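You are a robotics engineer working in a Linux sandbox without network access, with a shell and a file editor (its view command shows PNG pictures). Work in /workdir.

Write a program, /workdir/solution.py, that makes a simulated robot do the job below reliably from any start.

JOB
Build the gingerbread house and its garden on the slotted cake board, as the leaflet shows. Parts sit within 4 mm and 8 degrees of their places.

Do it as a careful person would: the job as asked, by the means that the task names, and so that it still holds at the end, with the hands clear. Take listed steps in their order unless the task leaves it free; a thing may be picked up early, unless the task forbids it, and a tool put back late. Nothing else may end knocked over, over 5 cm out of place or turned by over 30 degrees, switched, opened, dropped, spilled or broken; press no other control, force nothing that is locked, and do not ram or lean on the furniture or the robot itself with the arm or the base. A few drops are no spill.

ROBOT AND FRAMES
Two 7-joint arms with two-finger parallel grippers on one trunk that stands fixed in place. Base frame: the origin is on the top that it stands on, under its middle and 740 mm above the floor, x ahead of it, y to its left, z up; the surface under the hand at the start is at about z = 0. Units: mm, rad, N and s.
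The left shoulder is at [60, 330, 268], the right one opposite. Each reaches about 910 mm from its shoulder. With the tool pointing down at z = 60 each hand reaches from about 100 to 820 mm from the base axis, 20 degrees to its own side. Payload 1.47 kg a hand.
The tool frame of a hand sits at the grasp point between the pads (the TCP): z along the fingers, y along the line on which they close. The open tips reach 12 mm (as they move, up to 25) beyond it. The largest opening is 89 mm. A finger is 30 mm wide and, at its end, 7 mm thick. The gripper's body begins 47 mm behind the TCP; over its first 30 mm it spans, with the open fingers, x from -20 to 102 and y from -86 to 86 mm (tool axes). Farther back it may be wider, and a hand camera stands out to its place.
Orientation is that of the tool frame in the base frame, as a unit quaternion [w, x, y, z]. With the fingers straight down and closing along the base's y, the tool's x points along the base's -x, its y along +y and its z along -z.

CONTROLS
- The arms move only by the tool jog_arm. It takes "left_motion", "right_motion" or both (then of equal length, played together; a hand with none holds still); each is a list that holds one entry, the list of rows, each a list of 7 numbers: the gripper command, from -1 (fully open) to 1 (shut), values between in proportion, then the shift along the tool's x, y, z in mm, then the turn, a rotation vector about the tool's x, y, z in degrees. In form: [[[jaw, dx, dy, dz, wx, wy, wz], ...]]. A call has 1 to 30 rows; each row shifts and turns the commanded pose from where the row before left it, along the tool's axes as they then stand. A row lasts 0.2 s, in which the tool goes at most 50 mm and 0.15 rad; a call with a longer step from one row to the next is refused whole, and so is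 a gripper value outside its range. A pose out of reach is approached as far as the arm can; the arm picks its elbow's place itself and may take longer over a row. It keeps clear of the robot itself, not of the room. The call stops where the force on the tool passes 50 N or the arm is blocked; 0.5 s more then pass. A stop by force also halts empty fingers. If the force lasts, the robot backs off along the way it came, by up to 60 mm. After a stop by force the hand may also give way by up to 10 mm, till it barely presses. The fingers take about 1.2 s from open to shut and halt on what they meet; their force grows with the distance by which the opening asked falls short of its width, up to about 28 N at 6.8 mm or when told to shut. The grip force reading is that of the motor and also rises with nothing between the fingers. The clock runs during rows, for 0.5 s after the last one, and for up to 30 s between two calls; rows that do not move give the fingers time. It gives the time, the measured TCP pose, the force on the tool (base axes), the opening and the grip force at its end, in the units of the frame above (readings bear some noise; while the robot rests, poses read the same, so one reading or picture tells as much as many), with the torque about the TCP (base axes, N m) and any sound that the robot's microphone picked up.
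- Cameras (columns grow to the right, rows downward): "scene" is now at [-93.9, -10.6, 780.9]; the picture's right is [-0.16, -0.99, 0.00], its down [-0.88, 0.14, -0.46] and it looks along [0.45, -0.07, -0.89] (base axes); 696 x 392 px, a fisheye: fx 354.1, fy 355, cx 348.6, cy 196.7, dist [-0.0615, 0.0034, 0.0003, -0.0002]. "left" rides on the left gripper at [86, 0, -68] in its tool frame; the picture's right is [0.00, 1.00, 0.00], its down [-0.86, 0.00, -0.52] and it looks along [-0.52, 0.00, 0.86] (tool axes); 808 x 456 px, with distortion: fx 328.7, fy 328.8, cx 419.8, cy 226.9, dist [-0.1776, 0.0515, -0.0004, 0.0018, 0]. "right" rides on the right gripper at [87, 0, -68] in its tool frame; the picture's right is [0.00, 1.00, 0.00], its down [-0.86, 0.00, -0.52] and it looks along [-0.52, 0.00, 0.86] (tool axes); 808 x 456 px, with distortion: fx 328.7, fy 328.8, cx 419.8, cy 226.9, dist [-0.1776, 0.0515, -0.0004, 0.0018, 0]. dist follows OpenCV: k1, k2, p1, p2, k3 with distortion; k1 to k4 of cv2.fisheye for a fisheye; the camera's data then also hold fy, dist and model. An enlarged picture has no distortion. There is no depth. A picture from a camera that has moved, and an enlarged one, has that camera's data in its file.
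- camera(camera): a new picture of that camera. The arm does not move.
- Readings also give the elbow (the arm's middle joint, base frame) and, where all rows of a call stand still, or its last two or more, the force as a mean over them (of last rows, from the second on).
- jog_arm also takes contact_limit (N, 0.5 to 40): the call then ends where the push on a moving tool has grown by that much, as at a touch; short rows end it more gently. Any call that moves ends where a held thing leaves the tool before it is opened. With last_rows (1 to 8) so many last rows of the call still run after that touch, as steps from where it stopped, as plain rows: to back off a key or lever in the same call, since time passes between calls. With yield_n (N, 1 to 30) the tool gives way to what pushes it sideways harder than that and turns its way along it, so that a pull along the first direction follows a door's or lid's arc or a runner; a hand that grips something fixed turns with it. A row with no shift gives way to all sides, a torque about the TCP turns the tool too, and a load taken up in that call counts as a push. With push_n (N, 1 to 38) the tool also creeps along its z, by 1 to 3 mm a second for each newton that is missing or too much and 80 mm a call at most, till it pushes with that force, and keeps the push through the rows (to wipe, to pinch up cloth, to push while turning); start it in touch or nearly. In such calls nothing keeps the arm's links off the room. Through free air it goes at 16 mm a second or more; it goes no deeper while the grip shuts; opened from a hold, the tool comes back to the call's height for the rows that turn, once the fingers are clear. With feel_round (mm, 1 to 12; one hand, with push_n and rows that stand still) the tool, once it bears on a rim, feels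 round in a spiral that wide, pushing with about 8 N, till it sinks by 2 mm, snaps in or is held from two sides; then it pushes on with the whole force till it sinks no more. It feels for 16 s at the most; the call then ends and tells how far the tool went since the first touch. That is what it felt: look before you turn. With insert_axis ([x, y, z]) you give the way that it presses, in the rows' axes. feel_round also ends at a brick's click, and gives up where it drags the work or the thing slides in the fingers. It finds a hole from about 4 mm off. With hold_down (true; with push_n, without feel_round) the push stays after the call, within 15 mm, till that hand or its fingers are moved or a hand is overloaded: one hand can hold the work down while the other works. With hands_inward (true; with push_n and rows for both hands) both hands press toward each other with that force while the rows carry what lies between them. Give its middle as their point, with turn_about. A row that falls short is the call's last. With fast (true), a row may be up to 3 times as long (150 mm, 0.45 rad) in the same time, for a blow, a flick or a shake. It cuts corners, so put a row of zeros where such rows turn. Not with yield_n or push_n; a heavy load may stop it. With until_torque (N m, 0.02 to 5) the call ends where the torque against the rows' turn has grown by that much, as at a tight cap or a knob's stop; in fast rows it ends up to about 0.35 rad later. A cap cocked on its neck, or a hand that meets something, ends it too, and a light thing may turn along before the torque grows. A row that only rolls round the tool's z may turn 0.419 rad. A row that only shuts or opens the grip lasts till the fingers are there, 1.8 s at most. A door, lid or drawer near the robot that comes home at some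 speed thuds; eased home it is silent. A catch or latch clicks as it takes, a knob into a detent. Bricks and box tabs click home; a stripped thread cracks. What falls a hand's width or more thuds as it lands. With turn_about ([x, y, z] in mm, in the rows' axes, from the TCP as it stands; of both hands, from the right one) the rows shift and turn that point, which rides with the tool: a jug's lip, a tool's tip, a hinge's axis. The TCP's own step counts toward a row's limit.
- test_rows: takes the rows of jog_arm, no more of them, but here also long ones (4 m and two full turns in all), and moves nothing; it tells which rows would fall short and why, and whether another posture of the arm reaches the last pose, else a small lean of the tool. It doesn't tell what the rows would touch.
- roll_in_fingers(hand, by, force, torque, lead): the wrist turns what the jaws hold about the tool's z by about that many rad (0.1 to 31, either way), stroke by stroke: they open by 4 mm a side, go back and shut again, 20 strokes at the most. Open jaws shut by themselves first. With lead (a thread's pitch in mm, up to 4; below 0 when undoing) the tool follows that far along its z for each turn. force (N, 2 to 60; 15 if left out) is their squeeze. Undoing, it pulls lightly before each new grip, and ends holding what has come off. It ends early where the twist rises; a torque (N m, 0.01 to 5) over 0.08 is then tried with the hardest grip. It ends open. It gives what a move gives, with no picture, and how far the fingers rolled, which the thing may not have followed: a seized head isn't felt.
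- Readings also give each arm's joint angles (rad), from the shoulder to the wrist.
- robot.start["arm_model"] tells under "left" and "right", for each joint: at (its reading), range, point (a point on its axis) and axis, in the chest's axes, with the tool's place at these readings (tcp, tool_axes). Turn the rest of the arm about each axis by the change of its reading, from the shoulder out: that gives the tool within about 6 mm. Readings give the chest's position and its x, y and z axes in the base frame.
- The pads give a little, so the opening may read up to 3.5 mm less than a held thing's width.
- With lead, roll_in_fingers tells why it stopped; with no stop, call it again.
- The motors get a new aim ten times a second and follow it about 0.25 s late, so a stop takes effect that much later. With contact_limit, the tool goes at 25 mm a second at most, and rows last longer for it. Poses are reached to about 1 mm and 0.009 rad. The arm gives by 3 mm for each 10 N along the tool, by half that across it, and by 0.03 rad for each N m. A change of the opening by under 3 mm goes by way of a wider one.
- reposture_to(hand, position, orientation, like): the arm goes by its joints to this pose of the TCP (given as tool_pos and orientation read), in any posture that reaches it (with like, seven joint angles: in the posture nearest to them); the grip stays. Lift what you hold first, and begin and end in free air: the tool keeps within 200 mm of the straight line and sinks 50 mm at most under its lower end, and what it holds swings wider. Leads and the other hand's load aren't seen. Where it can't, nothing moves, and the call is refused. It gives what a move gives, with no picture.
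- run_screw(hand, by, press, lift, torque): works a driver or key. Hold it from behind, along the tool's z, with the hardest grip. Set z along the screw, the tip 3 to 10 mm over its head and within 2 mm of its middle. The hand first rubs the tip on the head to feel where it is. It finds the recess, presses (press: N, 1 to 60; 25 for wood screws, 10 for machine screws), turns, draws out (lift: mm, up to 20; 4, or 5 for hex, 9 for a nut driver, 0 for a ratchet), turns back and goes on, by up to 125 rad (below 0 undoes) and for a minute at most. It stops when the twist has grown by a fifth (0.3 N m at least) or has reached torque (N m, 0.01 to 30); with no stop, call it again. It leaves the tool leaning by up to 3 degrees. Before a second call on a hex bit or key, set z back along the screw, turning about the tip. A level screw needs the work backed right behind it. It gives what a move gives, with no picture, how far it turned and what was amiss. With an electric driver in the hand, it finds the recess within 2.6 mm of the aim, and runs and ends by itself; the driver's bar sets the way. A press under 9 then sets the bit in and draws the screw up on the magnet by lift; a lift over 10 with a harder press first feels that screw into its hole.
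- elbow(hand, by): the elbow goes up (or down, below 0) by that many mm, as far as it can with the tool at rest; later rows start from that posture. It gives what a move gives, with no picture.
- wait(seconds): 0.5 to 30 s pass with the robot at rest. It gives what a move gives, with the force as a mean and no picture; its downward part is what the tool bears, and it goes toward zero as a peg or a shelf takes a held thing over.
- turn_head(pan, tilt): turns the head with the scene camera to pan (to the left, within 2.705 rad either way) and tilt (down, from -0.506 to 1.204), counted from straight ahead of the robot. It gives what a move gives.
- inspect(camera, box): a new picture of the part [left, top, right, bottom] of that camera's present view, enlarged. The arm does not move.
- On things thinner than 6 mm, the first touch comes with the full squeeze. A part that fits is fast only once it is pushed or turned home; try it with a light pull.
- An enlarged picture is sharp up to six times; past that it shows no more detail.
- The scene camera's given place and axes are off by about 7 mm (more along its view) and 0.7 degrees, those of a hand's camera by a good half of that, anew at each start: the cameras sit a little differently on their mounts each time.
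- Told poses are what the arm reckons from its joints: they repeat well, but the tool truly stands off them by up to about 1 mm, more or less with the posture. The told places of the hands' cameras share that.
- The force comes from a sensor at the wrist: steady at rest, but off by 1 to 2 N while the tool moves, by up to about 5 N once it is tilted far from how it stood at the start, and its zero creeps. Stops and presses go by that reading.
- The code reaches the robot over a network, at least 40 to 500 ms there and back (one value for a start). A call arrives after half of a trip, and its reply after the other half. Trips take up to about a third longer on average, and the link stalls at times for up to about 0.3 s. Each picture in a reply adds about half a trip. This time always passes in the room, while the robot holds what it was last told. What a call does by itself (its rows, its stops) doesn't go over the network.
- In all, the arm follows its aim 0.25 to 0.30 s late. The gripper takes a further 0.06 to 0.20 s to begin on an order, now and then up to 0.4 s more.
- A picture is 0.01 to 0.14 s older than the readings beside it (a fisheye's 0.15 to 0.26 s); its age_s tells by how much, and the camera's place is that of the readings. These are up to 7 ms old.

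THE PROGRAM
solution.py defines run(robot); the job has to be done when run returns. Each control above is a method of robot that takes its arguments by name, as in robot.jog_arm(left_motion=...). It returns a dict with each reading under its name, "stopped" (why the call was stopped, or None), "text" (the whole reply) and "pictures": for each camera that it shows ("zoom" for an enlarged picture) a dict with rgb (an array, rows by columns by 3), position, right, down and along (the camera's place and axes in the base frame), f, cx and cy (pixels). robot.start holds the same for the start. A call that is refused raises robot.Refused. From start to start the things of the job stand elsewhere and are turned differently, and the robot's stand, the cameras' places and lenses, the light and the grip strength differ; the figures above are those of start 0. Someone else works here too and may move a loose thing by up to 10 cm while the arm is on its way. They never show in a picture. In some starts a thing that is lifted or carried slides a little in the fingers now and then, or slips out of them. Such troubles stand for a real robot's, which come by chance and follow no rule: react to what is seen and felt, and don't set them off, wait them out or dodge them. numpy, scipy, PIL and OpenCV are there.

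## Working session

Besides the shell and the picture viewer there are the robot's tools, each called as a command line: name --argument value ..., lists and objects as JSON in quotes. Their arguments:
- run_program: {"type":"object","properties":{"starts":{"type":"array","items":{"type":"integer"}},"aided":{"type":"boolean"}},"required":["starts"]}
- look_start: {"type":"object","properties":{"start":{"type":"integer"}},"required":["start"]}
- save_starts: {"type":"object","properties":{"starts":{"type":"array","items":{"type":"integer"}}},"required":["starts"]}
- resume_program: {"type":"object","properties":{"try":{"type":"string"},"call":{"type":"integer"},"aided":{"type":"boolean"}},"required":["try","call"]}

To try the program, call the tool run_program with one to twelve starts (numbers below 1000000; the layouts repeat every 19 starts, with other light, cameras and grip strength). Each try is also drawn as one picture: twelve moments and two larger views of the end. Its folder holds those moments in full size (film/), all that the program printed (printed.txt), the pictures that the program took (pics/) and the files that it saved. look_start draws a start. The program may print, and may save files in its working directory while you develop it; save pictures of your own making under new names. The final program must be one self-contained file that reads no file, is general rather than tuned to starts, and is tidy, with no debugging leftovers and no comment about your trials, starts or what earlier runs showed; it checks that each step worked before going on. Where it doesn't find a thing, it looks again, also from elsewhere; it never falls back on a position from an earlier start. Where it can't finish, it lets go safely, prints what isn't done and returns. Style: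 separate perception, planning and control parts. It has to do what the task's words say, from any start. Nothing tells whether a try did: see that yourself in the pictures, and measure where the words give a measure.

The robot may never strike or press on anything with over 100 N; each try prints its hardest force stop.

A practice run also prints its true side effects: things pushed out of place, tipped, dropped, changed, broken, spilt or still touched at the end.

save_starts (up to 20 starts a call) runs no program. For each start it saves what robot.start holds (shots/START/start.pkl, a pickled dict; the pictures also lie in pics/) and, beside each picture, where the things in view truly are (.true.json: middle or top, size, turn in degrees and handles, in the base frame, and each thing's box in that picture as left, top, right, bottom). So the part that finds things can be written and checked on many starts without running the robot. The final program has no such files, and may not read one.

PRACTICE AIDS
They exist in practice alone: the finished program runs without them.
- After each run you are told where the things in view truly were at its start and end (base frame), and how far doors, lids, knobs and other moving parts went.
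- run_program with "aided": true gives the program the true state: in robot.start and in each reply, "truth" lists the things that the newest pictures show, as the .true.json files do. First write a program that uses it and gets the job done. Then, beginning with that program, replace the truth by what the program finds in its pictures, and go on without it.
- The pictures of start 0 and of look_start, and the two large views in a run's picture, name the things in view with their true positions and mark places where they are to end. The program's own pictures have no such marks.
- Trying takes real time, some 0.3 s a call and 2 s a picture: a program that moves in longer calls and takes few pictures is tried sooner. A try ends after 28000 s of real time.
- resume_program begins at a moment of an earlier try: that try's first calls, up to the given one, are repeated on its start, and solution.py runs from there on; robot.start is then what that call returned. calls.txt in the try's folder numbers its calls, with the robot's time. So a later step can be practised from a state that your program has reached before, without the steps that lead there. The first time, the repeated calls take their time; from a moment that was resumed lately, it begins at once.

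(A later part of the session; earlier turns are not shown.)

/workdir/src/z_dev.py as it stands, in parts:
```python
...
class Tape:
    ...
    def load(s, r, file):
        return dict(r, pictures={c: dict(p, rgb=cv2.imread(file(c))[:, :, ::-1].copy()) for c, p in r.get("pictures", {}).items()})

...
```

```bash
cd /workdir && grep -n -A200 "===== side wall" runs/014_start0/log.txt | cut -c1-210 | head -150
```

```text
46:===== side wall 88.80
47-plan right grip [-0.   0.  56.2  0.  -0.   0. ] open 25 cost 1.64
48-travel left [448.94 190.76 301.77] 270.00 miss [-0.74  0.14 -0.87] 0.25 stretch 418.64 elbow [32.9, 350.1, 563.9] None
49-travel right [ 479.51 -179.58  123.7 ] -90.05 miss [-0.51 -0.22 -0.1 ] 0.17 stretch 383.66 elbow [128.9, -309.0, 556.8] None
50-pre#9 [-0.49 -0.33 -0.06  0.03 -0.03  0.02] agree [(0.84, 174)] truth-est [ 0.8  0.1 -0.3] yaw 0.0 tilt 0
51-down None [ 0.35  0.06 -0.15] [ 0.1 -0.1  0.1]
52-grip 5.50 6.60 3.10 [ 0.1 -0.1  0. ]
53-travel right [448.97  -5.9  154.16] -154.59 miss [-0.87  0.1  -0.56] 0.01 stretch 450.44 elbow [155.2, -273.3, 543.9] None
54-fits [0.88 0.95 0.94] drift [-0.22 -0.3  -0.2   0.08 -0.04 -0.02] w 6.60 3.40
55-held#10 [ 0.06 -0.13  0.28  0.56 -0.19 -0.31] agree [(0.9, 99), (0.92, 71), (0.84, 147)] truth-est [ 0.4  0.2 -0. ] yaw -0.1 tilt 0
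56-lower STOPPED [-0.13  0.47  8.93] [ 0.1 -0.8 -0.5] w 6.60
57-fits [0.87 0.94 0.96] drift [-0.08  0.02 -0.25  0.06 -0.03 -0.03] w 6.60 4.50
58-held#11 [ 0.13 -0.24 -1.02 -0.42  0.02 -0.25] agree [(0.93, 100), (0.9, 73), (0.81, 151)] truth-est [0.3 0.2 0.1] yaw 0.8 tilt 1
59-lower None [-0.36 -0.15  0.45] [ 0.  -0.2 -0.3] w 6.60
60-fits [0.83 0.92 0.88] drift [-0.3  -0.43 -0.05  0.01 -0.03  0.  ] w 6.60 3.90
61-held#12 [ 0.61  0.32  0.37 -0.05 -0.26  0.07] agree [(0.75, 9), (0.5, 6), (0.5, 6)] truth-est [ 1.2 -0.  -0.5] yaw 0.4 tilt 1
62-fits [0.88 0.91 0.91] drift [-0.33 -0.25 -0.16  0.02 -0.02  0.02] w 15.70 0.00
63-placed#13 [-0.    0.07  0.08 -0.09 -0.22  0.24] agree [(1.0, 76), (1.0, 46), (1.0, 54)] truth-est [-0.1  0.  -0.2] yaw 0.3 tilt 0
64:===== side wall 128.60
65-plan right grip [-0.   0.  56.2  0.  -0.   0. ] open 25 cost 1.96
66-travel left [442.81 293.58 301.77] 270.00 miss [-0.91  0.12 -0.97] 0.32 stretch 411.23 elbow [15.1, 358.9, 561.0] None
67-travel right [ 479.41 -291.58  123.7 ] -90.05 miss [-0.11 -0.02 -0.  ] 0.13 stretch 360.12 elbow [109.9, -325.0, 561.0] None
68-pre#14 [-0.97 -0.81 -0.14 -0.54 -0.05  0.03] agree [(0.89, 179)] truth-est [ 1.1 -0.4 -0.3] yaw 0.0 tilt 0
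69-down None [-0.14  0.66 -0.16] [-0.1 -0.2  0.1]
70-grip 5.50 6.60 4.10 [ 0.1 -0.2  0. ]
71-travel right [443.47  97.22 154.04] -154.59 miss [-0.97  0.98  1.56] 0.37 stretch 515.54 elbow [191.8, -226.0, 514.0] None
72-fits [0.9  0.92 0.94] drift [ 0.09 -0.91 -0.66  0.05 -0.08 -0.03] w 6.60 3.20
73-held#15 [ 0.55  1.24 -2.46  0.68  0.47  0.09] agree [(0.84, 89), (0.92, 63), (0.9, 81)] truth-est [-0.2 -0.6  0.1] yaw 0.1 tilt 0
74-lower None [ 0.3  -1.05 -0.63] [-0.1 -0.2 -0.4] w 6.60
75-fits [0.84 0.92 0.92] drift [-0.46 -0.41 -0.13 -0.01 -0.02  0.  ] w 6.60 4.10
76-held#16 [-0.44  0.32  0.27 -0.04  0.55 -0.13] agree [(0.42, 5), (0.58, 7), (0.08, 2)] truth-est [0.3 0.1 0.6] yaw 0.5 tilt 1
77-fits [0.9  0.9  0.97] drift [-0.09 -0.5  -0.37  0.05 -0.12 -0.02] w 15.70 0.00
78-placed#17 [-0.    0.   -0.1  -0.01 -0.   -0.33] agree [(0.95, 76), (0.98, 47), (0.96, 49)] truth-est [0.2 0.1 0. ] yaw -0.1 tilt 0
79-===== heart 157.90
80-plan left grip [-0.   0.  47.2  0.  -0.   0. ] open 25 cost 2.00
81-travel right [ 542.88 -215.52  301.77] -270.00 miss [-0.78  0.42 -0.17] 0.20 stretch 491.13 elbow [119.1, -322.1, 560.0] None
82-travel left [525.02 405.32 108.5 ] 269.93 miss [-0.22  1.28 -0.  ] 0.22 stretch 404.66 elbow [163.0, 329.7, 547.1] None
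83-pre#18 [ 0.39  0.41 -0.03  0.83 -0.03  0.25] agree [(0.98, 45)] truth-est [-0.1  0.1  0.2] yaw -0.2 tilt 0
84-down None [-0.35 -0.15 -0.27] [ 0.  -0.2  0.6]
85-grip 5.60 6.60 2.20 [-0.2  0.   0.2]
86-travel left [542.85 -18.36  85.15] 93.41 miss [0.35 0.26 0.95] 0.27 stretch 523.34 elbow [236.1, 228.0, 485.0] None
87-fits [0.92 0.92 0.84] drift [-0.13  0.75 -0.2   0.   -0.04 -0.04] w 6.60 3.40
88-held#19 [-0.24 -0.46 -0.16 -0.12  0.17 -0.05] agree [(1.0, 20), (0.98, 43), (0.91, 22)] truth-est [ 0.1 -0.3 -0.1] yaw 0.5 tilt 1
89-lower None [ 0.56 -0.24  0.79] [-0.1 -0.2  0.2] w 6.60
90-fits [0.92 0.93 0.83] drift [-0.06  0.64 -0.28  0.    0.02 -0.04] w 6.60 2.50
91-held#20 [-1.49  0.09  0.1   0.13  2.66 -0.03] agree [(0.33, 12), (0.76, 21), (0.58, 10)] truth-est [ 1.1  0.7 -0.2] yaw 0.5 tilt 1
92-fits [0.89 0.91 0.85] drift [-0.2   0.72 -0.16 -0.05 -0.01 -0.01] w 15.70 0.00
93-placed#21 [-1.   -0.71  0.03 -0.6   0.82  0.1 ] agree [(0.95, 39), (0.95, 75), (0.87, 38)] truth-est [0.6 0.5 0.5] yaw -0.5 tilt 0
94-===== door 186.20
95-plan left grip [-2.11  0.   52.11  0.   -5.    0.  ] open 25 cost 4.31
96-travel right [ 520.26 -121.7   301.77] -270.00 miss [-0.06 -0.4  -0.27] 0.19 stretch 487.55 elbow [114.9, -310.9, 559.9] None
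97-travel left [524.89 303.21 111.11] 89.93 miss [0.71 0.79 0.49] 0.03 stretch 401.54 elbow [157.0, 322.1, 549.0] None
98-pre#22 [-0.83  0.57 -0.03  0.13 -0.03 -0.88] agree [(0.94, 47)] truth-est [ 0.6  0.5 -0.1] yaw 1.0 tilt 0
99-down None [-0.4  -0.05 -0.98] [ 0.  -0.2  0.5]
100-grip 5.75 6.60 3.60 [ 0.1 -0.1  0.5]
101-travel left [522.    75.92  90.83] 208.41 miss [ 0.7  -0.22  0.57] 0.21 stretch 468.97 elbow [206.8, 264.8, 519.0] None
102-fits [0.94 0.88 0.84] drift [-0.52 -0.14 -0.22  0.09  0.02  0.03] w 7.30 3.30
103-held#23 [ 1.04 -0.75 -0.37 -0.37  0.04  0.09] agree [(1.0, 24), (0.0, 0), (0.98, 56)] truth-est [0.7 0.4 0.1] yaw -0.3 tilt 0
104-lower None [-0.45  0.22 -0.75] [-0.1  0.1  0.1] w 7.30
105-fits [0.93 0.88 0.84] drift [-0.35 -0.2  -0.05  0.06  0.11  0.03] w 7.30 4.30
106-held#24 [ 0.14  1.86 -1.79  0.37 -1.25 -0.2 ] agree [(0.87, 15), (0.0, 0), (0.85, 27)] truth-est [0.5 1.  2.1] yaw -0.1 tilt 0
107-fits [0.93 0.89 0.87] drift [-0.39 -0.19  0.06  0.1  -0.    0.04] w 15.70 0.10
108-placed#25 [ 0.31  0.79  0.2   0.25 -0.51 -0.07] agree [(0.52, 73), (0.17, 2), (0.96, 70)] truth-est [ 0.5  0.7 -0.1] yaw -0.3 tilt 0
109-===== roof panel 211.40
110-plan right grip [ 6.37  0.   36.63  0.   15.    0.  ] open 38 cost 4.01
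111-travel left [443.92 402.28 429.06] 270.00 miss [-1.72  0.22  0.04] 0.43 stretch 522.11 elbow [49.2, 344.9, 565.0] None
112-travel right [ 574.14 -179.66   87.43] -180.05 miss [-0.14 -0.34 -0.63] 0.31 stretch 402.93 elbow [186.8, -291.0, 534.1] None
113-pre#26 [ 0.2  -0.57 -0.27 -0.19 -0.01 -0.05] agree [(0.99, 175)] truth-est [-0.3  0.1  0.5] yaw 0.1 tilt 0
114-down None [0.05 0.31 0.24] [ 0.1 -1.7 -0.5]
115-grip 17.20 19.20 6.10 [ 0.2 -1.8 -0.4]
116-travel right [436.42 101.7  142.29] -171.10 miss [-0.32 -0.9   0.51] 0.31 stretch 591.57 elbow [184.9, -120.1, 438.1] None
117-fits [0.93] drift [-0.81 -1.08 -0.35  0.12 -0.04 -0.08] w 19.20 5.70
118-held#27 [-0.31 -1.2  -0.34 -0.53 -0.1  -0.25] agree [(0.88, 119)] truth-est [ 0.4 -0.8  1.1] yaw -0.4 tilt 40
119-lower None [-0.2  -0.28  0.08] [ 2.6 -1.2 -0.9] w 19.20
120-fits [0.96] drift [-0.6  -1.17 -0.36  0.12 -0.01 -0.07] w 19.20 5.60
121-held#28 [-0.94  1.16  0.14  0.23  0.44 -0.15] agree [(0.88, 120)] truth-est [ 0.5 -1.1  1.3] yaw -0.6 tilt 41
122-fits [0.9] drift [-0.75 -1.04 -0.14  0.13 -0.05 -0.07] w 28.70 0.00
123-placed#29 [-0.24  0.49  0.01 -0.5   0.23  0.31] agree [(0.99, 102)] truth-est [0.3 0.4 0.6] yaw 0.2 tilt 40
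124-===== roof panel 237.00
125-plan right grip [-0.   0.  34.1  0.  -0.   0. ] open 38 cost 0.96
126-travel left [447.83 336.61 429.06] 270.00 miss [-0.83 -0.01  0.14] 0.38 stretch 511.91 elbow [39.1, 341.2, 564.8] None
127-travel right [ 580.41 -291.67   84.9 ] -180.05 miss [ 0.59  0.47 -0.1 ] 0.23 stretch 450.38 elbow [211.1, -311.9, 524.0] None
128-pre#30 [ 1.5  -0.72 -0.86 -0.26  0.32 -0.1 ] agree [(0.93, 195)] truth-est [ 1.1 -0.   1.1] yaw 0.1 tilt 0
129-down None [-0.22  0.5   0.76] [ 0.1 -0.5 -0.3]
130-grip 17.20 19.20 5.50 [ 0.2 -0.5 -0.3]
131-travel right [448.96  -9.65 140.58] -176.59 miss [-0.86  0.05 -0.18] 0.27 stretch 358.86 elbow [140.0, -295.0, 553.0] None
132-fits [0.81] drift [-0.22  0.97 -0.21 -0.12  0.06  0.06] w 19.20 6.00
133-held#31 [-0.64  0.78 -0.67  0.38 -0.73 -0.08] agree [(0.74, 101)] truth-est [0.9 0.  1.6] yaw -0.9 tilt 40
134-lower None [-0.13 -0.16  0.09] [-2.  -1.1 -1. ] w 19.20
135-fits [0.78] drift [-0.21  0.84 -0.41 -0.14  0.05  0.09] w 19.20 5.80
136-held#32 [-1.09  0.56  2.17  0.23  1.51  0.31] agree [(0.55, 94)] truth-est [0.1 2.9 0.4] yaw 0.5 tilt 40
137-fits [0.85] drift [-0.06  0.98 -0.25 -0.11  0.07  0.06] w 28.70 0.10
138-placed#33 [-0.78  0.33  2.48  1.47  0.82 -0.64] agree [(0.8, 139)] truth-est [ 0.   1.7 -0.9] yaw 1.6 tilt 40
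139-===== peppermint stick 257.60
140-plan left grip [-0.    0.   21.45  0.   -0.    0.  ] open 30 cost 6.43
141-travel right [ 445.88 -151.17  301.77] -270.00 miss [-0.58  0.57  0.43] 0.20 stretch 423.02 elbow [31.9, -313.0, 564.0] None
142-travel left [572.96 355.26  82.45] 269.93 miss [ 1.14 -0.66  0.45] 0.16 stretch 441.87 elbow [208.0, 325.9, 526.0] None
143-pre#34 [ 0.26 -0.77  0.11  0.04 -0.01 -0.16] agree [(0.97, 144)] truth-est [ 0.8  0.  -0.1] yaw 0.2 tilt 90
144-down None [ 0.62 -0.3  -0.16] [-0.2 -0.2  0.5]
145-grip 10.00 11.50 3.90 [-0.5  0.1  0.6]
146-travel left [445.49  45.48 168.99] 183.41 miss [ 0.21 -0.68  0.21] 0.32 stretch 429.43 elbow [127.9, 286.9, 555.0] None
147-fits [0.89 0.92 0.9 ] drift [-0.47  0.29  0.48 -0.01 -0.01  0.04] w 11.50 3.60
148-held#35 [-0.07 -0.55  0.41 -0.05  0.1   0.07] agree [(0.76, 80), (0.98, 57), (0.65, 110)] truth-est [0.2 0.  0.4] yaw 34.5 tilt 90
149-lower None [ 0.06 -0.06 -0.07] [-0.2 -0.1  0.4] w 11.50
150-fits [0.83 0.91 0.85] drift [-0.49 -0.03  0.24  0.02 -0.01  0.02] w 11.50 3.80
151-held#36 [-0.53  0.19  0.13  0.02  0.26 -0.1 ] agree [(0.83, 81), (0.97, 58), (0.88, 67)] truth-est [-0.1 -0.2  0.2] yaw 32.5 tilt 90
152-fits [0.89 0.93 0.84] drift [-0.09 -0.02  0.34  0.    0.   -0.01] w 21.30 0.00
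153-placed#37 [-0.06 -0.07 -0.43  0.5   0.1   0.37] agree [(0.98, 144), (0.97, 146), (0.95, 82)] truth-est [ 0.1 -0.6 -0.1] yaw 0.2 tilt 90
154-===== tree foot 282.60
155-plan left grip [-0.   0.  58.2  0.  -0.   0. ] open 25 cost 2.51
156-travel right [ 487.24 -256.9   301.77] -270.00 miss [ 0.76 -0.5   0.13] 0.20 stretch 444.16 elbow [60.9, -322.0, 566.0] None
157-travel left [434.89 305.43 125.5 ] 89.93 miss [-0.59  0.57 -0.1 ] 0.18 stretch 317.40 elbow [67.0, 339.0, 566.0] None
158-pre#38 [-1.03  0.39 -0.06  0.4  -0.04  0.35] agree [(1.0, 83)] truth-est [ 0.3  0.6 -0.2] yaw -0.3 tilt 0
159-down None [-0.31 -0.56 -0.24] [0.1 0.  0.4]
160-grip 5.60 6.60 5.20 [0.  0.1 0.4]
161-travel left [487.28 -60.83  96.66] 93.41 miss [ 0.62 -0.07  0.04] 0.23 stretch 508.72 elbow [209.0, 215.0, 498.0] None
162-fits [0.81 0.93 0.9 ] drift [-0.32  0.57  0.04 -0.06 -0.01 -0.05] w 6.60 5.50
163-held#39 [ 0.56 -0.5   0.42 -0.3   0.04 -0.24] agree [(0.94, 36), (0.9, 86), (1.0, 31)] truth-est [ 0.4 -0.5 -0. ] yaw -0.2 tilt 1
164-lower None [ 0.79 -0.08  0.22] [0.1 0.1 0.4] w 6.60
165-fits [0.85 0.88 0.88] drift [-0.06  0.71 -0.32  0.   -0.01 -0.04] w 6.60 5.20
166-held#40 [-0.18 -0.42 -0.84 -0.01 -0.01 -0.03] agree [(1.0, 36), (0.85, 52), (0.97, 31)] truth-est [ 1.1 -0.4  0.8] yaw 0.4 tilt 0
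167-fits [0.79 0.93 0.9 ] drift [-0.06  0.59 -0.13 -0.05  0.01 -0.07] w 15.70 0.10
168-placed#41 [-0.44 -0.44 -0.2  -0.21  0.11  0.16] agree [(0.99, 79), (0.95, 134), (0.9, 58)] truth-est [ 0.4 -0.4  0.2] yaw 0.4 tilt 0
169-===== tree foot 308.60
170-plan left grip [-0.   0.  58.2  0.  -0.   0. ] open 25 cost 3.52
171-travel right [509.33 -39.2  301.77] -270.00 miss [-10.23 -96.1   -0.37] 0.11 stretch 504.73 elbow [90.0, -314.0, 564.0] None
172-TROUBLE tree foot the right arm did not get through: None
173-===== tree top 314.80
174-plan left grip [-0.   0.  77.2  0.  -0.   0. ] open 25 cost 7.40
175-travel right [ 487.66 -257.29  301.77] -270.00 miss [ -3.86 -47.41  -0.07] 0.20 stretch 444.50 elbow [59.0, -325.0, 565.8] None
176-TROUBLE tree top the right arm did not get through: None
177-===== tree top 319.80
178-plan left grip [-0.   0.  77.2  0.  -0.   0. ] open 25 cost 7.40
179-travel right [ 487.66 -257.29  301.77] -270.00 miss [ -2.16 -23.31   0.13] 0.20 stretch 444.50 elbow [60.0, -324.0, 566.1] None
180-TROUBLE tree top the right arm did not get through: None
181-===== fence 324.30
182-plan left grip [-0.   0.  41.2  0.  -0.   0. ] open 25 cost 2.53
183-travel right [ 597.21 -236.32  301.77] -270.00 miss [ -0.71 -11.58   0.23] 0.20 stretch 536.04 elbow [170.0, -331.1, 544.8] None
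184-TROUBLE fence the right arm did not get through: None
185-===== fence 329.20
186-plan left grip [-0.   0.  41.2  0.  -0.   0. ] open 25 cost 2.71
187-travel right [586.03 -48.65 301.77] -270.00 miss [ 1.97 -8.05  2.13] 1.36 stretch 562.07 elbow [231.0, -344.0, 511.0] None
188-TROUBLE fence the right arm did not get through: None
189-===== red gumdrop 334.80
190-plan left grip [-2.14  0.   32.28  0.   -5.    0.  ] open 36 cost 3.09
191-travel right [ 560.22 -170.4   301.77] -270.00 miss [-0.52 -5.4   0.63] 0.20 stretch 510.79 elbow [148.1, -350.2, 552.0] None
192-travel left [677.76 504.62  82.29] 225.00 miss [-24.36 -66.32 291.01] 15.22 stretch 588.78 elbow [304.1, 379.8, 431.0] None
193-TROUBLE red gumdrop the left arm did not get through: None
194-===== green gumdrop 343.90
195-plan left grip [ -4.27   0.    32.78   0.   -10.     0.  ] open 36 cost 5.46
```

```bash
cd /workdir && grep -n -A14 "===== roof" runs/014_start12/log.txt | cut -c1-210 | head -24
```

```text
106:===== roof panel 180.70
107-plan right grip [ 5.95  5.95 37.06 -7.85 18.96 44.53] open 38 cost 10.18
108-travel left [502.16 431.14 429.06] 270.00 miss [  77.64 -335.34   -7.76] 67.48 stretch 565.58 elbow [274.8, 243.1, 454.1] None
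109-TROUBLE roof panel the left arm did not get through: None
110:===== roof panel 186.20
111-plan right grip [-0.   0.  34.1  0.  -0.   0. ] open 38 cost 1.02
112-travel left [499.5  365.41 429.06] 270.00 miss [  80.2  -266.81   -7.56] 67.47 stretch 549.33 elbow [276.1, 243.9, 454.2] None
113-TROUBLE roof panel the left arm did not get through: None
114-===== peppermint stick 189.10
115-plan left grip [-0.    0.   21.45  0.   -0.    0.  ] open 30 cost 1.78
116-travel right [ 500.83 -122.34  301.77] -270.00 miss [-0.03 -0.06  0.63] 0.37 stretch 471.94 elbow [97.1, -316.9, 562.8] None
117-travel left [623.47 355.34  82.45] 269.89 miss [ -43.57 -255.94  340.55] 67.08 stretch 491.89 elbow [273.8, 245.2, 455.9] None
118-TROUBLE peppermint stick the left arm did not get through: None
119-===== tree foot 194.20
120-plan left grip [-0.   0.  58.2  0.  -0.   0. ] open 25 cost 2.65
121-travel right [ 531.42 -231.67  301.77] -270.00 miss [ 0.28 -0.43 -0.67] 0.28 stretch 480.62 elbow [106.8, -325.7, 562.1] None
122-travel left [485.38 305.6  125.5 ] 89.89 miss [110.12 -74.8  120.1 ] 67.30 stretch 365.34 elbow [202.0, 348.1, 528.9] None
123-TROUBLE tree foot the left arm did not get through: None
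124-===== tree foot 204.10
```

```bash
cd /workdir && python3 - <<'E'
import pickle,numpy as np
np.set_printoptions(precision=2,suppress=True,linewidth=200)
d=pickle.load(open('runs/014_start12/tape.pkl','rb'))['tape']
for i,(n,kw,r) in enumerate(d):
    if n=='jog_arm' and 160<r.get('time',0)<190:
        print(i,r['time'],[ (k,len(v[0])) for k,v in kw.items() if 'motion' in k],r['left_tool_pos'],r['left_joint angles'],r['right_tool_pos'])
        if 180<r['time']<187: print(r['text'][:700])
m=d[0][2]['arm_model']
print(m)
E
grep -n -B16 "===== roof panel 180" runs/014_start12/log.txt | cut -c1-200
```

```text
124 161.6 [('left_motion', 10)] [575.6, 304.0, 110.7] [-0.192, 0.314, 0.29, 2.009, -0.234, 0.852, -1.328] [577.2, -100.6, 302.4]
126 162.5 [('left_motion', 1)] [576.5, 302.0, 84.2] [-0.18, 0.365, 0.278, 2.023, -0.262, 0.789, -1.3] [577.2, -100.5, 302.4]
127 164.2 [('left_motion', 6)] [575.6, 302.4, 55.9] [-0.171, 0.419, 0.262, 2.037, -0.291, 0.724, -1.276] [577.2, -100.6, 302.4]
128 165.4 [('left_motion', 1)] [575.5, 302.6, 56.8] [-0.171, 0.417, 0.262, 2.039, -0.291, 0.726, -1.276] [577.2, -100.6, 302.4]
129 166.6 [('left_motion', 3)] [576.1, 302.1, 68.7] [-0.175, 0.394, 0.271, 2.033, -0.279, 0.752, -1.286] [577.2, -100.6, 302.4]
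130 172.1 [('left_motion', 21)] [579.1, 96.8, 91.2] [0.243, 0.532, 0.187, 1.719, -0.042, 0.96, 0.826] [577.2, -100.6, 302.4]
134 176.5 [('left_motion', 14)] [580.1, 96.2, 64.1] [0.246, 0.579, 0.182, 1.733, -0.044, 0.897, 0.827] [577.2, -100.6, 302.4]
138 179.3 [('left_motion', 1)] [580.0, 96.3, 63.0] [0.246, 0.579, 0.18, 1.733, -0.044, 0.895, 0.827] [577.2, -100.6, 302.4]
139 180.7 [('left_motion', 4)] [579.5, 96.4, 118.2] [0.241, 0.494, 0.188, 1.698, -0.028, 1.016, 0.824] [577.2, -100.6, 302.3]
time: 180.7
left_tool_pos: [579.5, 96.4, 118.2]
left_orientation: [0.01, 0.979, 0.198, -0.042]
left_contact_force: [0.0, -0.2, -0.3]
left_moment: [0.03, 0.01, 0.01]
left_width: 15.9
left_grip_force: 0.1
left_joint angles: [0.241, 0.494, 0.188, 1.698, -0.028, 1.016, 0.824]
left_elbow: [237.1, 275.9, 501.9]
right_tool_pos: [577.2, -100.6, 302.3]
right_orientation: [-0.087, 0.703, -0.701, -0.086]
right_contact_force: [0.2, 0.4, -0.2]
right_moment: [-0.05, 0.02, 0.0]
right_width: 88.8
right_grip_force: 0.1
right_joint angles: [0.3, 0.229, 0.03, 1.578, 0.236, 1.262, 1.833]
right_elbow: [172.0, -294.0, 542.0]
left joints allow a turn about the tool's z of: [4.363, -2.443]
chest position: [0.2, 0.0
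143 183.9 [('left_motion', 16)] [579.8, 95.8, 421.3] [0.344, 0.719, 0.175, 0.412, -0.047, 2.07, 0.857] [577.3, -100.7, 302.4]
time: 183.9
left_tool_pos: [579.8, 95.8, 421.3]
left_orientation: [0.012, 0.979, 0.199, -0.043]
left_contact_force: [0.0, -0.5, -0.2]
left_moment: [0.08, 0.0, 0.0]
left_width: 88.8
left_grip_force: 0.2
left_joint angles: [0.344, 0.719, 0.175, 0.412, -0.047, 2.07, 0.857]
left_elbow: [274.8, 243.1, 454.1]
left hand out of reach, approached as far as the arm can: row 7 (row 7: the arm is stretched; short by 8.0 mm and 0.0 rad)
right_tool_pos: [577.3, -100.7, 302.4]
right_orientation: [-0.087, 0.703, -0.701, -0.086]
right_contact_force: [0.2, 0.2, 0.1]
right_moment: [-0.04, 0.02, -0.01]
right_width: 88.8
right_grip_force: 0.1
right_joint angles: [0.3, 0.229, 0.03, 1.578, 0.236, 1.262, 1.833]
rig
147 185.1 [('left_motion', 2)] [578.8, 96.0, 421.8] [0.342, 0.709, 0.173, 0.428, -0.045, 2.066, 0.859] [577.2, -100.6, 302.3]
time: 185.1
left_tool_pos: [578.8, 96.0, 421.8]
left_orientation: [0.012, 0.979, 0.199, -0.044]
left_contact_force: [0.0, -0.2, -0.2]
left_moment: [0.04, 0.02, 0.0]
left_width: 88.8
left_grip_force: 0.0
left_joint angles: [0.342, 0.709, 0.173, 0.428, -0.045, 2.066, 0.859]
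left_elbow: [274.0, 244.1, 457.2]
left hand out of reach, approached as far as the arm can: row 1 (row 1: the arm is stretched; short by 28.0 mm and 0.0 rad)
right_tool_pos: [577.2, -100.6, 302.3]
right_orientation: [-0.087, 0.703, -0.701, -0.086]
right_contact_force: [0.2, 0.3, 0.0]
right_moment: [-0.05, 0.03, 0.0]
right_width: 88.8
right_grip_force: 0.1
right_joint angles: [0.302, 0.229, 0.03, 1.578, 0.236, 1.262, 1.833]

148 186.2 [('right_motion', 2)] [578.7, 95.8, 421.6] [0.342, 0.709, 0.173, 0.428, -0.045, 2.066, 0.859] [578.1, -100.3, 362.2]
time: 186.2
left_tool_pos: [578.7, 95.8, 421.6]
left_orientation: [0.012, 0.979, 0.199, -0.044]
left_contact_force: [0.3, -0.2, 0.1]
left_moment: [0.03, 0.05, -0.01]
left_width: 88.8
left_grip_force: 0.1
left_joint angles: [0.342, 0.709, 0.173, 0.428, -0.045, 2.066, 0.859]
left_elbow: [274.0, 244.1, 457.2]
right_tool_pos: [578.1, -100.3, 362.2]
right_orientation: [-0.087, 0.703, -0.701, -0.086]
right_contact_force: [0.2, 0.4, 0.6]
right_moment: [-0.08, 0.02, 0.0]
right_width: 88.8
right_grip_force: 0.0
right_joint angles: [0.298, 0.246, 0.03, 1.384, 0.227, 1.433, 1.869]
right_elbow: [177.2, -293.1, 538.9]
right joints allow a turn about the tool's z of: [1.222, -5.061]
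chest position: [0.2, 
149 187.0 [('left_motion', 4)] [579.7, 98.6, 421.5] [0.34, 0.719, 0.171, 0.408, -0.045, 2.075, 0.853] [577.9, -100.2, 362.3]
153 188.0 [('left_motion', 2)] [578.3, 99.3, 423.5] [0.339, 0.702, 0.169, 0.435, -0.042, 2.068, 0.853] [577.9, -100.3, 362.3]
154 189.1 [('right_motion', 2)] [578.3, 99.2, 423.5] [0.339, 0.702, 0.169, 0.433, -0.042, 2.068, 0.853] [577.6, -100.3, 421.4]
{'left': {'at': [-0.48415, 0.15987, -0.48258, 1.812, 0.07994, 1.18787, 2.1492], 'range': [[-3.05433, 3.05433], [-2.02458, 2.05949], [-3.05433, 3.05433], [-0.05236, 3.15905], [-3.05433, 3.05433], [-1.65806, 3.10669], [-3.05433, 3.05433]], 'point': [[60.0, 330.0, 0.0], [60.0, 330.0, 0.0], [101.3, 351.7, 289.3], [130.6, 394.7, 281.9], [325.6, 681.3, 225.9], [325.6, 681.3, 225.9], [367.2, 744.9, 128.9]], 'axis': [[0.0, 0.0, -1.0], [-0.4655, 0.8851, 0.0], [-0.141, -0.0741, -0.9872], [-0.8178, 0.5707, 0.0739], [-0.5081, -0.7764, 0.3729], [-0.8368, 0.5475, -0.0002], [-0.0006, -0.0005, 1.0]], 'slides': [False, False, False, False, False, False, False], 'tcp': [367.3, 745.0, -20.9], 'tool_axes': [[-1.0, 0.0011, -0.0006], [0.0011, 1.0, 0.0005], [0.0006, 0.0005, -1.0]]}, 'right': {'at': [0.43302, -0.05393, 0.10158, 2.04745, 0.00611, 1.14755, -2.60962], 'range': [[-3.05433, 3.05433], [-2.02458, 2.05949], [-3.05433, 3.05433], [-0.05236, 3.15905], [-3.05433, 3.05433], [-1.65806, 3.10669], [-3.05433, 3.05433]], 'point': [[60.0, -330.0, 0.0], [60.0, -330.0, 0.0], [45.7, -336.6, 292.6], [90.8, -309.9, 295.4], [387.1, -134.9, 225.5], [387.1, -134.9, 225.5], [452.6, -96.4, 128.5]], 'axis': [[0.0, 0.0, 1.0], [-0.4197, 0.9077, 0.0], [-0.0489, -0.0226, 0.9985], [-0.5094, 0.8605, -0.0055], [0.7859, 0.4626, -0.4105], [-0.5072, 0.8618, 0.0001], [0.0001, 0.0002, -1.0]], 'slides': [False, False, False, False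, False, False, False], 'tcp': [452.6, -96.3, -21.3], 'tool_axes': [[-1.0, 0.0001, -0.0001], [0.0001, 1.0, 0.0002], [0.0001, 0.0002, -1.0]]}}
90-placed#20 [-1.02 -0.05  0.26  0.2   0.94 -0.66] agree [(0.86, 64), (0.99, 69), (0.95, 38)] truth-est [1.  0.  0.2] yaw -0.0 tilt 0
91-===== door 156.90
92-plan left grip [-2.11  0.   52.11  0.   -5.    0.  ] open 25 cost 4.32
93-travel right [ 577.78 -100.44  301.77] -270.00 miss [-0.38 -0.46  0.52] 0.23 stretch 539.90 elbow [172.1, -294.0, 540.9] None
94-travel left [575.37 303.32 111.11] 89.89 miss [ 0.23  0.68 -0.41] 0.19 stretch 450.61 elbow [199.0, 342.1, 531.1] None
95-pre#21 [-1.41 -0.69  0.03  0.02 -0.04  0.15] agree [(0.52, 86)] truth-est [-1.1  1.  -0.2] yaw -0.0 tilt 0
96-down None [-0.48  0.53 -0.54] [ 0.4 -0.5 -0.1]
97-grip 5.75 7.00 23.20 [ 0.3 -0.5  0. ]
98-travel left [579.13  96.79  91.07] 202.68 miss [-0.03  0.01  0.13] 0.18 stretch 513.51 elbow [245.1, 274.2, 494.1] None
99-fits [0.92 0.94 0.88] drift [-0.09 -0.41  0.03  0.1   0.02  0.02] w 7.00 23.00
100-held#22 [ 0.34 -0.47  1.19 -0.11  0.1   0.  ] agree [(0.79, 34), (0.0, 0), (1.0, 49)] truth-est [0.  0.1 0.3] yaw 0.5 tilt 0
101-lower None [ 0.19 -0.07  0.3 ] [ 0.4 -0.2 -0.3] w 7.00
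102-fits [0.88 0.92 0.88] drift [-0.22 -0.43 -0.26  0.1   0.07  0.01] w 7.00 23.20
103-held#23 [-0.44  0.24 -0.39  0.29  0.08 -0.02] agree [(0.82, 28), (0.0, 0), (0.72, 18)] truth-est [-0.1 -0.7 -0.5] yaw 0.2 tilt 0
104-fits [0.91 0.93 0.92] drift [-0.11 -0.68  0.09  0.12 -0.01  0.01] w 15.90 0.10
105-placed#24 [-0.17  0.3  -0.34  0.91 -0.35  2.77] agree [(0.97, 34), (0.42, 6), (0.91, 70)] truth-est [ 1.  -0.4  0.5] yaw -2.4 tilt 0
106:===== roof panel 180.70
```

View /workdir/runs/014_start12/film.png

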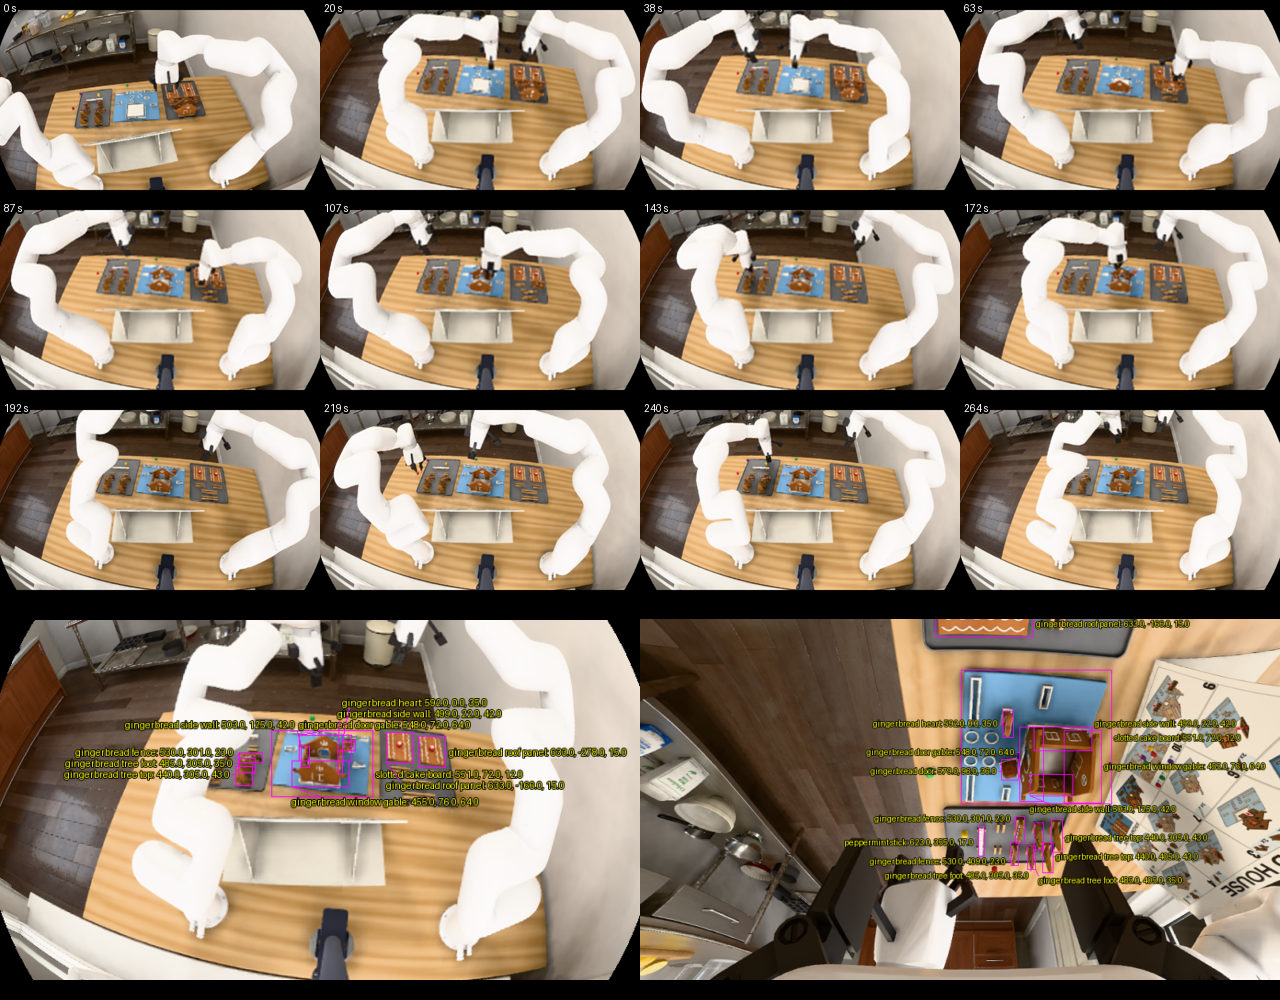

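```bash
cd /workdir && ls runs && cat exp3.py | head -80 && for r in runs/00[4-9]* runs/01[0-2]*; do echo $r; wc $r/printed.txt; done
```

```text
002_start1
003_start0
004_start0
005_start0
006_start0
007_start0
008_start0
009_start0
009_start2
009_start3
010_start0
010_start12
010_start16
010_start8
011_start0
011_start8
012_start0
012_start16
012_start8
013_start0
013_start12
013_start16
013_start8
014_start0
014_start12
def run(robot):
    rd=dict(robot.start);L=Arm(robot,'left',rd)
    T={t['name']:t for t in robot.start['truth']}
    print([t['name'] for t in robot.start['truth'] if 'ginger' not in t['name']], list(robot.start.keys())[-4:], T['gingerbread door'])
    d=T['gingerbread door'];xy=d['centre'][:2];yaw=d['yaw']
    L.jaw=0.4
    L.move(tool_pose([*xy,220],yaw),tool_pose([*xy,100],yaw),tool_pose([*xy,61],yaw),step=40)
    for w in [5.5,4.5,3.5,2.5,1.5,0.5,0]:
        L.open_to(w);print(w,L.opening,L.reading('grip_force'),L.force,rd['time'],[l for l in rd['text'].split('\n') if 'sound' in l or 'hear' in l])
        L.open_to(20)
runs/004_start0
  3  82 434 runs/004_start0/printed.txt
runs/005_start0
 12 144 552 runs/005_start0/printed.txt
runs/006_start0
  13  350 1928 runs/006_start0/printed.txt
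runs/007_start0
  15  290 1599 runs/007_start0/printed.txt
runs/008_start0
  121  2732 13679 runs/008_start0/printed.txt
runs/009_start0
  8  91 499 runs/009_start0/printed.txt
runs/009_start2
  8  93 507 runs/009_start2/printed.txt
runs/009_start3
  8  89 493 runs/009_start3/printed.txt
runs/010_start0
 2 17 91 runs/010_start0/printed.txt
runs/010_start12
 14  87 722 runs/010_start12/printed.txt
runs/010_start16
 1 10 47 runs/010_start16/printed.txt
runs/010_start8
 1 10 47 runs/010_start8/printed.txt
runs/011_start0
  6  30 195 runs/011_start0/printed.txt
runs/011_start8
  6  30 189 runs/011_start8/printed.txt
runs/012_start0
  7  56 508 runs/012_start0/printed.txt
runs/012_start16
  7  56 505 runs/012_start16/printed.txt
runs/012_start8
  7  56 506 runs/012_start8/printed.txt
```

```bash
cd /workdir && for r in runs/009_start0 runs/009_start2 runs/009_start3 runs/011_start0 runs/011_start8 runs/012_start0 runs/012_start16 runs/012_start8; do echo $r; cat $r/printed.txt | cut -c1-200; done; grep -h "^grip" runs/010_*/log.txt runs/013_*/log.txt runs/014_*/log.txt | cut -c1-24 | tr '\n' ';'; cat runs/012_start0/calls.txt | head -20 | cut -c1-200; ls runs/012_start0
```

```text
runs/009_start0
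['slotted cake board', 'peppermint stick'] ['head pan, tilt', 'truth', 'pictures', 'arm_model'] {'name': 'gingerbread door', 'centre': [525.0, 305.0, 28.0], 'size': [27.0, 7.0, 48.0], 'yaw': 90.0, 'ti
5.5 6.6 3.7 [ 0.3 -0.1  0.2] 5.1 []
4.5 6.6 8.1 [ 0.1 -0.1  0.2] 7.6 []
3.5 8.8 16.4 [0.2 0.  0.1] 10.7 ['heard: crash']
2.5 1.8 0.0 [ 0.3 -0.1  0.1] 13.6 []
1.5 0.0 22.8 [ 0.  -0.1  0. ] 16.1 []
0.5 0.0 22.7 [0.  0.2 0.2] 18.6 []
0 0.0 22.6 [0.1 0.1 0.4] 21.3 []
runs/009_start2
['slotted cake board', 'peppermint stick'] ['head pan, tilt', 'truth', 'pictures', 'arm_model'] {'name': 'gingerbread door', 'centre': [525.0, 255.0, 28.0], 'size': [27.0, 7.0, 48.0], 'yaw': 90.0, 'ti
5.5 6.6 4.1 [ 0.4  0.1 -0.1] 5.0 []
4.5 6.6 7.9 [ 0.1  0.  -0.4] 7.5 []
3.5 7.3 9.5 [ 0.2  0.1 -0.5] 9.9 []
2.5 6.3 24.3 [ 0.6  0.2 -0.5] 12.9 ['heard: crash']
1.5 0.0 23.0 [ 0.4  0.  -0.2] 15.3 []
0.5 0.0 22.5 [ 0.5 -0.2 -0.2] 17.8 []
0 0.0 23.2 [ 0.3 -0.4 -0.3] 20.3 []
runs/009_start3
['slotted cake board', 'peppermint stick'] ['head pan, tilt', 'truth', 'pictures', 'arm_model'] {'name': 'gingerbread door', 'centre': [575.0, 255.0, 28.0], 'size': [27.0, 7.0, 48.0], 'yaw': 90.0, 'ti
5.5 6.7 3.6 [0.  0.2 0. ] 5.3 []
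4.5 6.7 8.5 [0.1 0.1 0.2] 8.0 []
3.5 8.9 15.6 [0.2 0.  0.4] 11.3 ['heard: crash']
2.5 3.3 0.0 [ 0.1 -0.1  0.3] 14.2 []
1.5 0.0 20.8 [ 0.   0.3 -0.1] 17.2 []
0.5 0.0 22.7 [-0.3  0.1 -0.1] 20.2 []
0 0.0 22.0 [0. 0. 0.] 23.0 []
runs/011_start0
25>4.7 6.3/23 6.6/6 6.6/6 6.6/6
9.5>4.7 6.6/6 6.3/23 6.6/5 6.6/5
25>5.4 6.6/5 6.3/23 6.6/5 6.6/4
9.5>5.4 6.3/22 6.3/23 6.3/23 6.6/3
25>6.1 6.6/2 6.6/2 6.6/2 7.3/0
ramp 6.3/23 6.3/23 6.3/23 6.6/4
runs/011_start8
25>4.7 6.8/4 5.6/5 5.6/5 5.6/5
9.5>4.7 6.0/23 5.6/5 5.6/5 5.6/5
25>5.4 6.5/1 6.0/0 6.0/0 6.0/0
9.5>5.4 6.5/2 6.0/0 5.6/3 6.0/1
25>6.1 6.5/0 6.5/0 6.0/0 6.0/0
ramp 5.6/26 5.3/27 5.6/4 5.6/3
runs/012_start0
6.1 6.6/3.4 6.6/2.5 6.6/1.7 6.6/0.1 6.6/0.1 7.3/0.0 6.6/0.1
5.9 6.6/3.5 6.6/3.1 6.6/3.3 6.6/2.4 6.6/1.8 6.6/0.9 6.6/1.1
5.7 6.6/3.2 6.6/3.8 6.6/4.2 6.6/3.1 6.6/3.2 6.6/2.9 6.6/3.2
5.4 6.6/3.7 6.6/3.9 6.6/4.1 6.6/4.2 6.6/3.5 6.6/3.4 6.6/3.9
5.0 6.3/22.5 6.3/23.7 6.6/4.5 6.6/4.3 6.6/3.7 6.6/3.9 6.6/4.0
yaw 5 6.6/3.5>6.6/4.1 6.6/4.2>6.6/3.7 6.6/4.1>6.6/3.6 6.6/4.4>6.6/3.5 6.6/4.2>6.6/4.3 6.6/3.7>6.6/4.4
yaw 9 6.3/19.0>6.3/19.7 6.6/6.9>6.6/6.5 6.6/5.3>6.6/5.3 6.6/4.9>6.6/3.5 6.6/5.0>6.6/4.4 6.6/4.3>6.6/4.1
runs/012_start16
6.1 6.7/2.0 6.7/1.9 6.7/0.1 6.7/0.1 6.7/0.1 7.0/0.0 6.7/0.0
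5.9 6.7/2.5 6.7/2.1 6.7/1.4 6.7/1.5 6.7/1.6 6.7/1.0 6.7/2.1
5.7 6.7/3.0 6.7/3.1 6.7/3.1 6.7/2.4 6.7/2.5 6.7/2.0 6.7/2.6
5.4 6.7/2.8 6.7/3.6 6.7/3.8 6.7/3.6 6.7/3.1 6.7/2.8 6.7/2.9
5.0 6.4/18.8 6.7/3.4 6.7/3.2 6.7/2.6 6.7/3.2 6.7/2.8 6.7/3.7
yaw 5 6.7/3.7>6.7/3.3 6.7/3.0>6.7/3.3 6.7/3.6>6.7/2.7 6.7/3.2>6.7/3.9 6.7/3.5>6.7/3.3 6.7/3.9>6.7/3.1
yaw 9 7.7/5.0>6.7/3.6 7.7/5.0>6.7/3.7 7.7/5.0>6.7/3.6 7.7/4.6>6.7/3.5 7.7/5.5>6.7/4.0 7.7/4.8>6.7/3.3
runs/012_start8
6.1 6.8/3.0 6.5/1.1 6.5/1.3 6.5/1.1 6.5/1.5 6.5/0.7 6.5/1.0
5.9 6.8/3.4 6.8/0.1 6.8/0.0 6.8/0.1 6.8/0.0 6.5/0.1 6.5/0.1
5.7 6.8/3.4 6.5/2.3 6.5/2.3 6.5/2.4 6.5/2.3 6.0/2.8 6.0/3.1
5.4 6.8/3.9 6.0/3.9 6.5/4.8 6.0/4.7 6.0/25.0 6.5/0.8 6.5/0.4
5.0 6.0/23.0 6.0/5.3 6.0/5.7 6.0/5.7 6.0/5.0 6.0/4.3 6.0/4.3
yaw 5 6.0/5.1>6.0/5.0 6.0/5.2>6.0/5.6 6.0/5.7>6.0/5.5 6.0/5.0>6.0/5.6 6.0/5.1>6.0/5.1 6.0/5.6>6.0/5.3
yaw 9 6.5/6.0>6.0/5.6 6.5/5.8>6.0/5.1 6.5/5.3>6.0/5.2 6.5/5.3>6.0/5.7 6.5/5.4>6.0/5.2 6.5/5.4>6.0/6.0
grip 6.30 22.10 [ 0.6 -0;grip 6.60 6.60 [0.6 0.  ;grip 6.60 5.00 [ 0.1 -0.;grip 6.30 23.90 [ 0.2 -0;grip 6.30 23.10 [-0.1 -0;grip 5.60 20.80 [ 0.1 -0;grip 19.20 4.70 [-0.1 -1;grip 6.70 6.10 [ 0.  -0.;grip 6.70 4.50 [-0.1 -0.;grip 6.70 3.40 [ 0.   0.;grip 6.40 18.70 [ 0.5  0;grip 6.00 23.50 [-0.6  0;grip 6.80 6.30 [-0.2  0.;grip 6.80 5.10 [-0.4 -0.;grip 6.00 23.20 [ 0.1  0;grip 5.45 6.60 3.10 [ 0.;grip 5.45 6.70 3.50 [0. ;grip 5.45 6.70 2.50 [ 0.;grip 5.45 6.80 5.10 [-0.;grip 5.45 6.60 3.00 [ 0.;grip 5.45 6.60 3.40 [ 0.;grip 5.50 6.60 3.10 [ 0.;grip 5.50 6.60 4.10 [ 0.;grip 5.60 6.60 2.20 [-0.;grip 5.75 6.60 3.60 [ 0.;grip 17.20 19.20 6.10 [ ;grip 17.20 19.20 5.50 [ ;grip 10.00 11.50 3.90 [-;grip 5.60 6.60 5.20 [0. ;grip 5.45 6.70 3.50 [0.1;grip 5.45 6.70 3.30 [-0.;grip 5.50 6.70 4.00 [-0.;grip 5.50 6.70 3.70 [ 0.;grip 5.60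 6.30 22.40 [ 0;grip 5.75 7.00 23.20 [ 0;1 4.0 s jog_arm
2 5.5 s jog_arm
3 6.8 s jog_arm
4 8.1 s jog_arm
5 9.3 s jog_arm
6 10.6 s jog_arm
7 11.8 s jog_arm
8 12.9 s jog_arm
9 14.2 s jog_arm
10 15.4 s jog_arm
11 16.9 s jog_arm
12 18.2 s jog_arm
13 19.4 s jog_arm
14 20.5 s jog_arm
15 21.8 s jog_arm
16 23.0 s jog_arm
17 24.3 s jog_arm
18 25.5 s jog_arm
19 26.6 s jog_arm
20 27.9 s jog_arm
calls.txt
film
film.png
pics
printed.txt
solution.py
```

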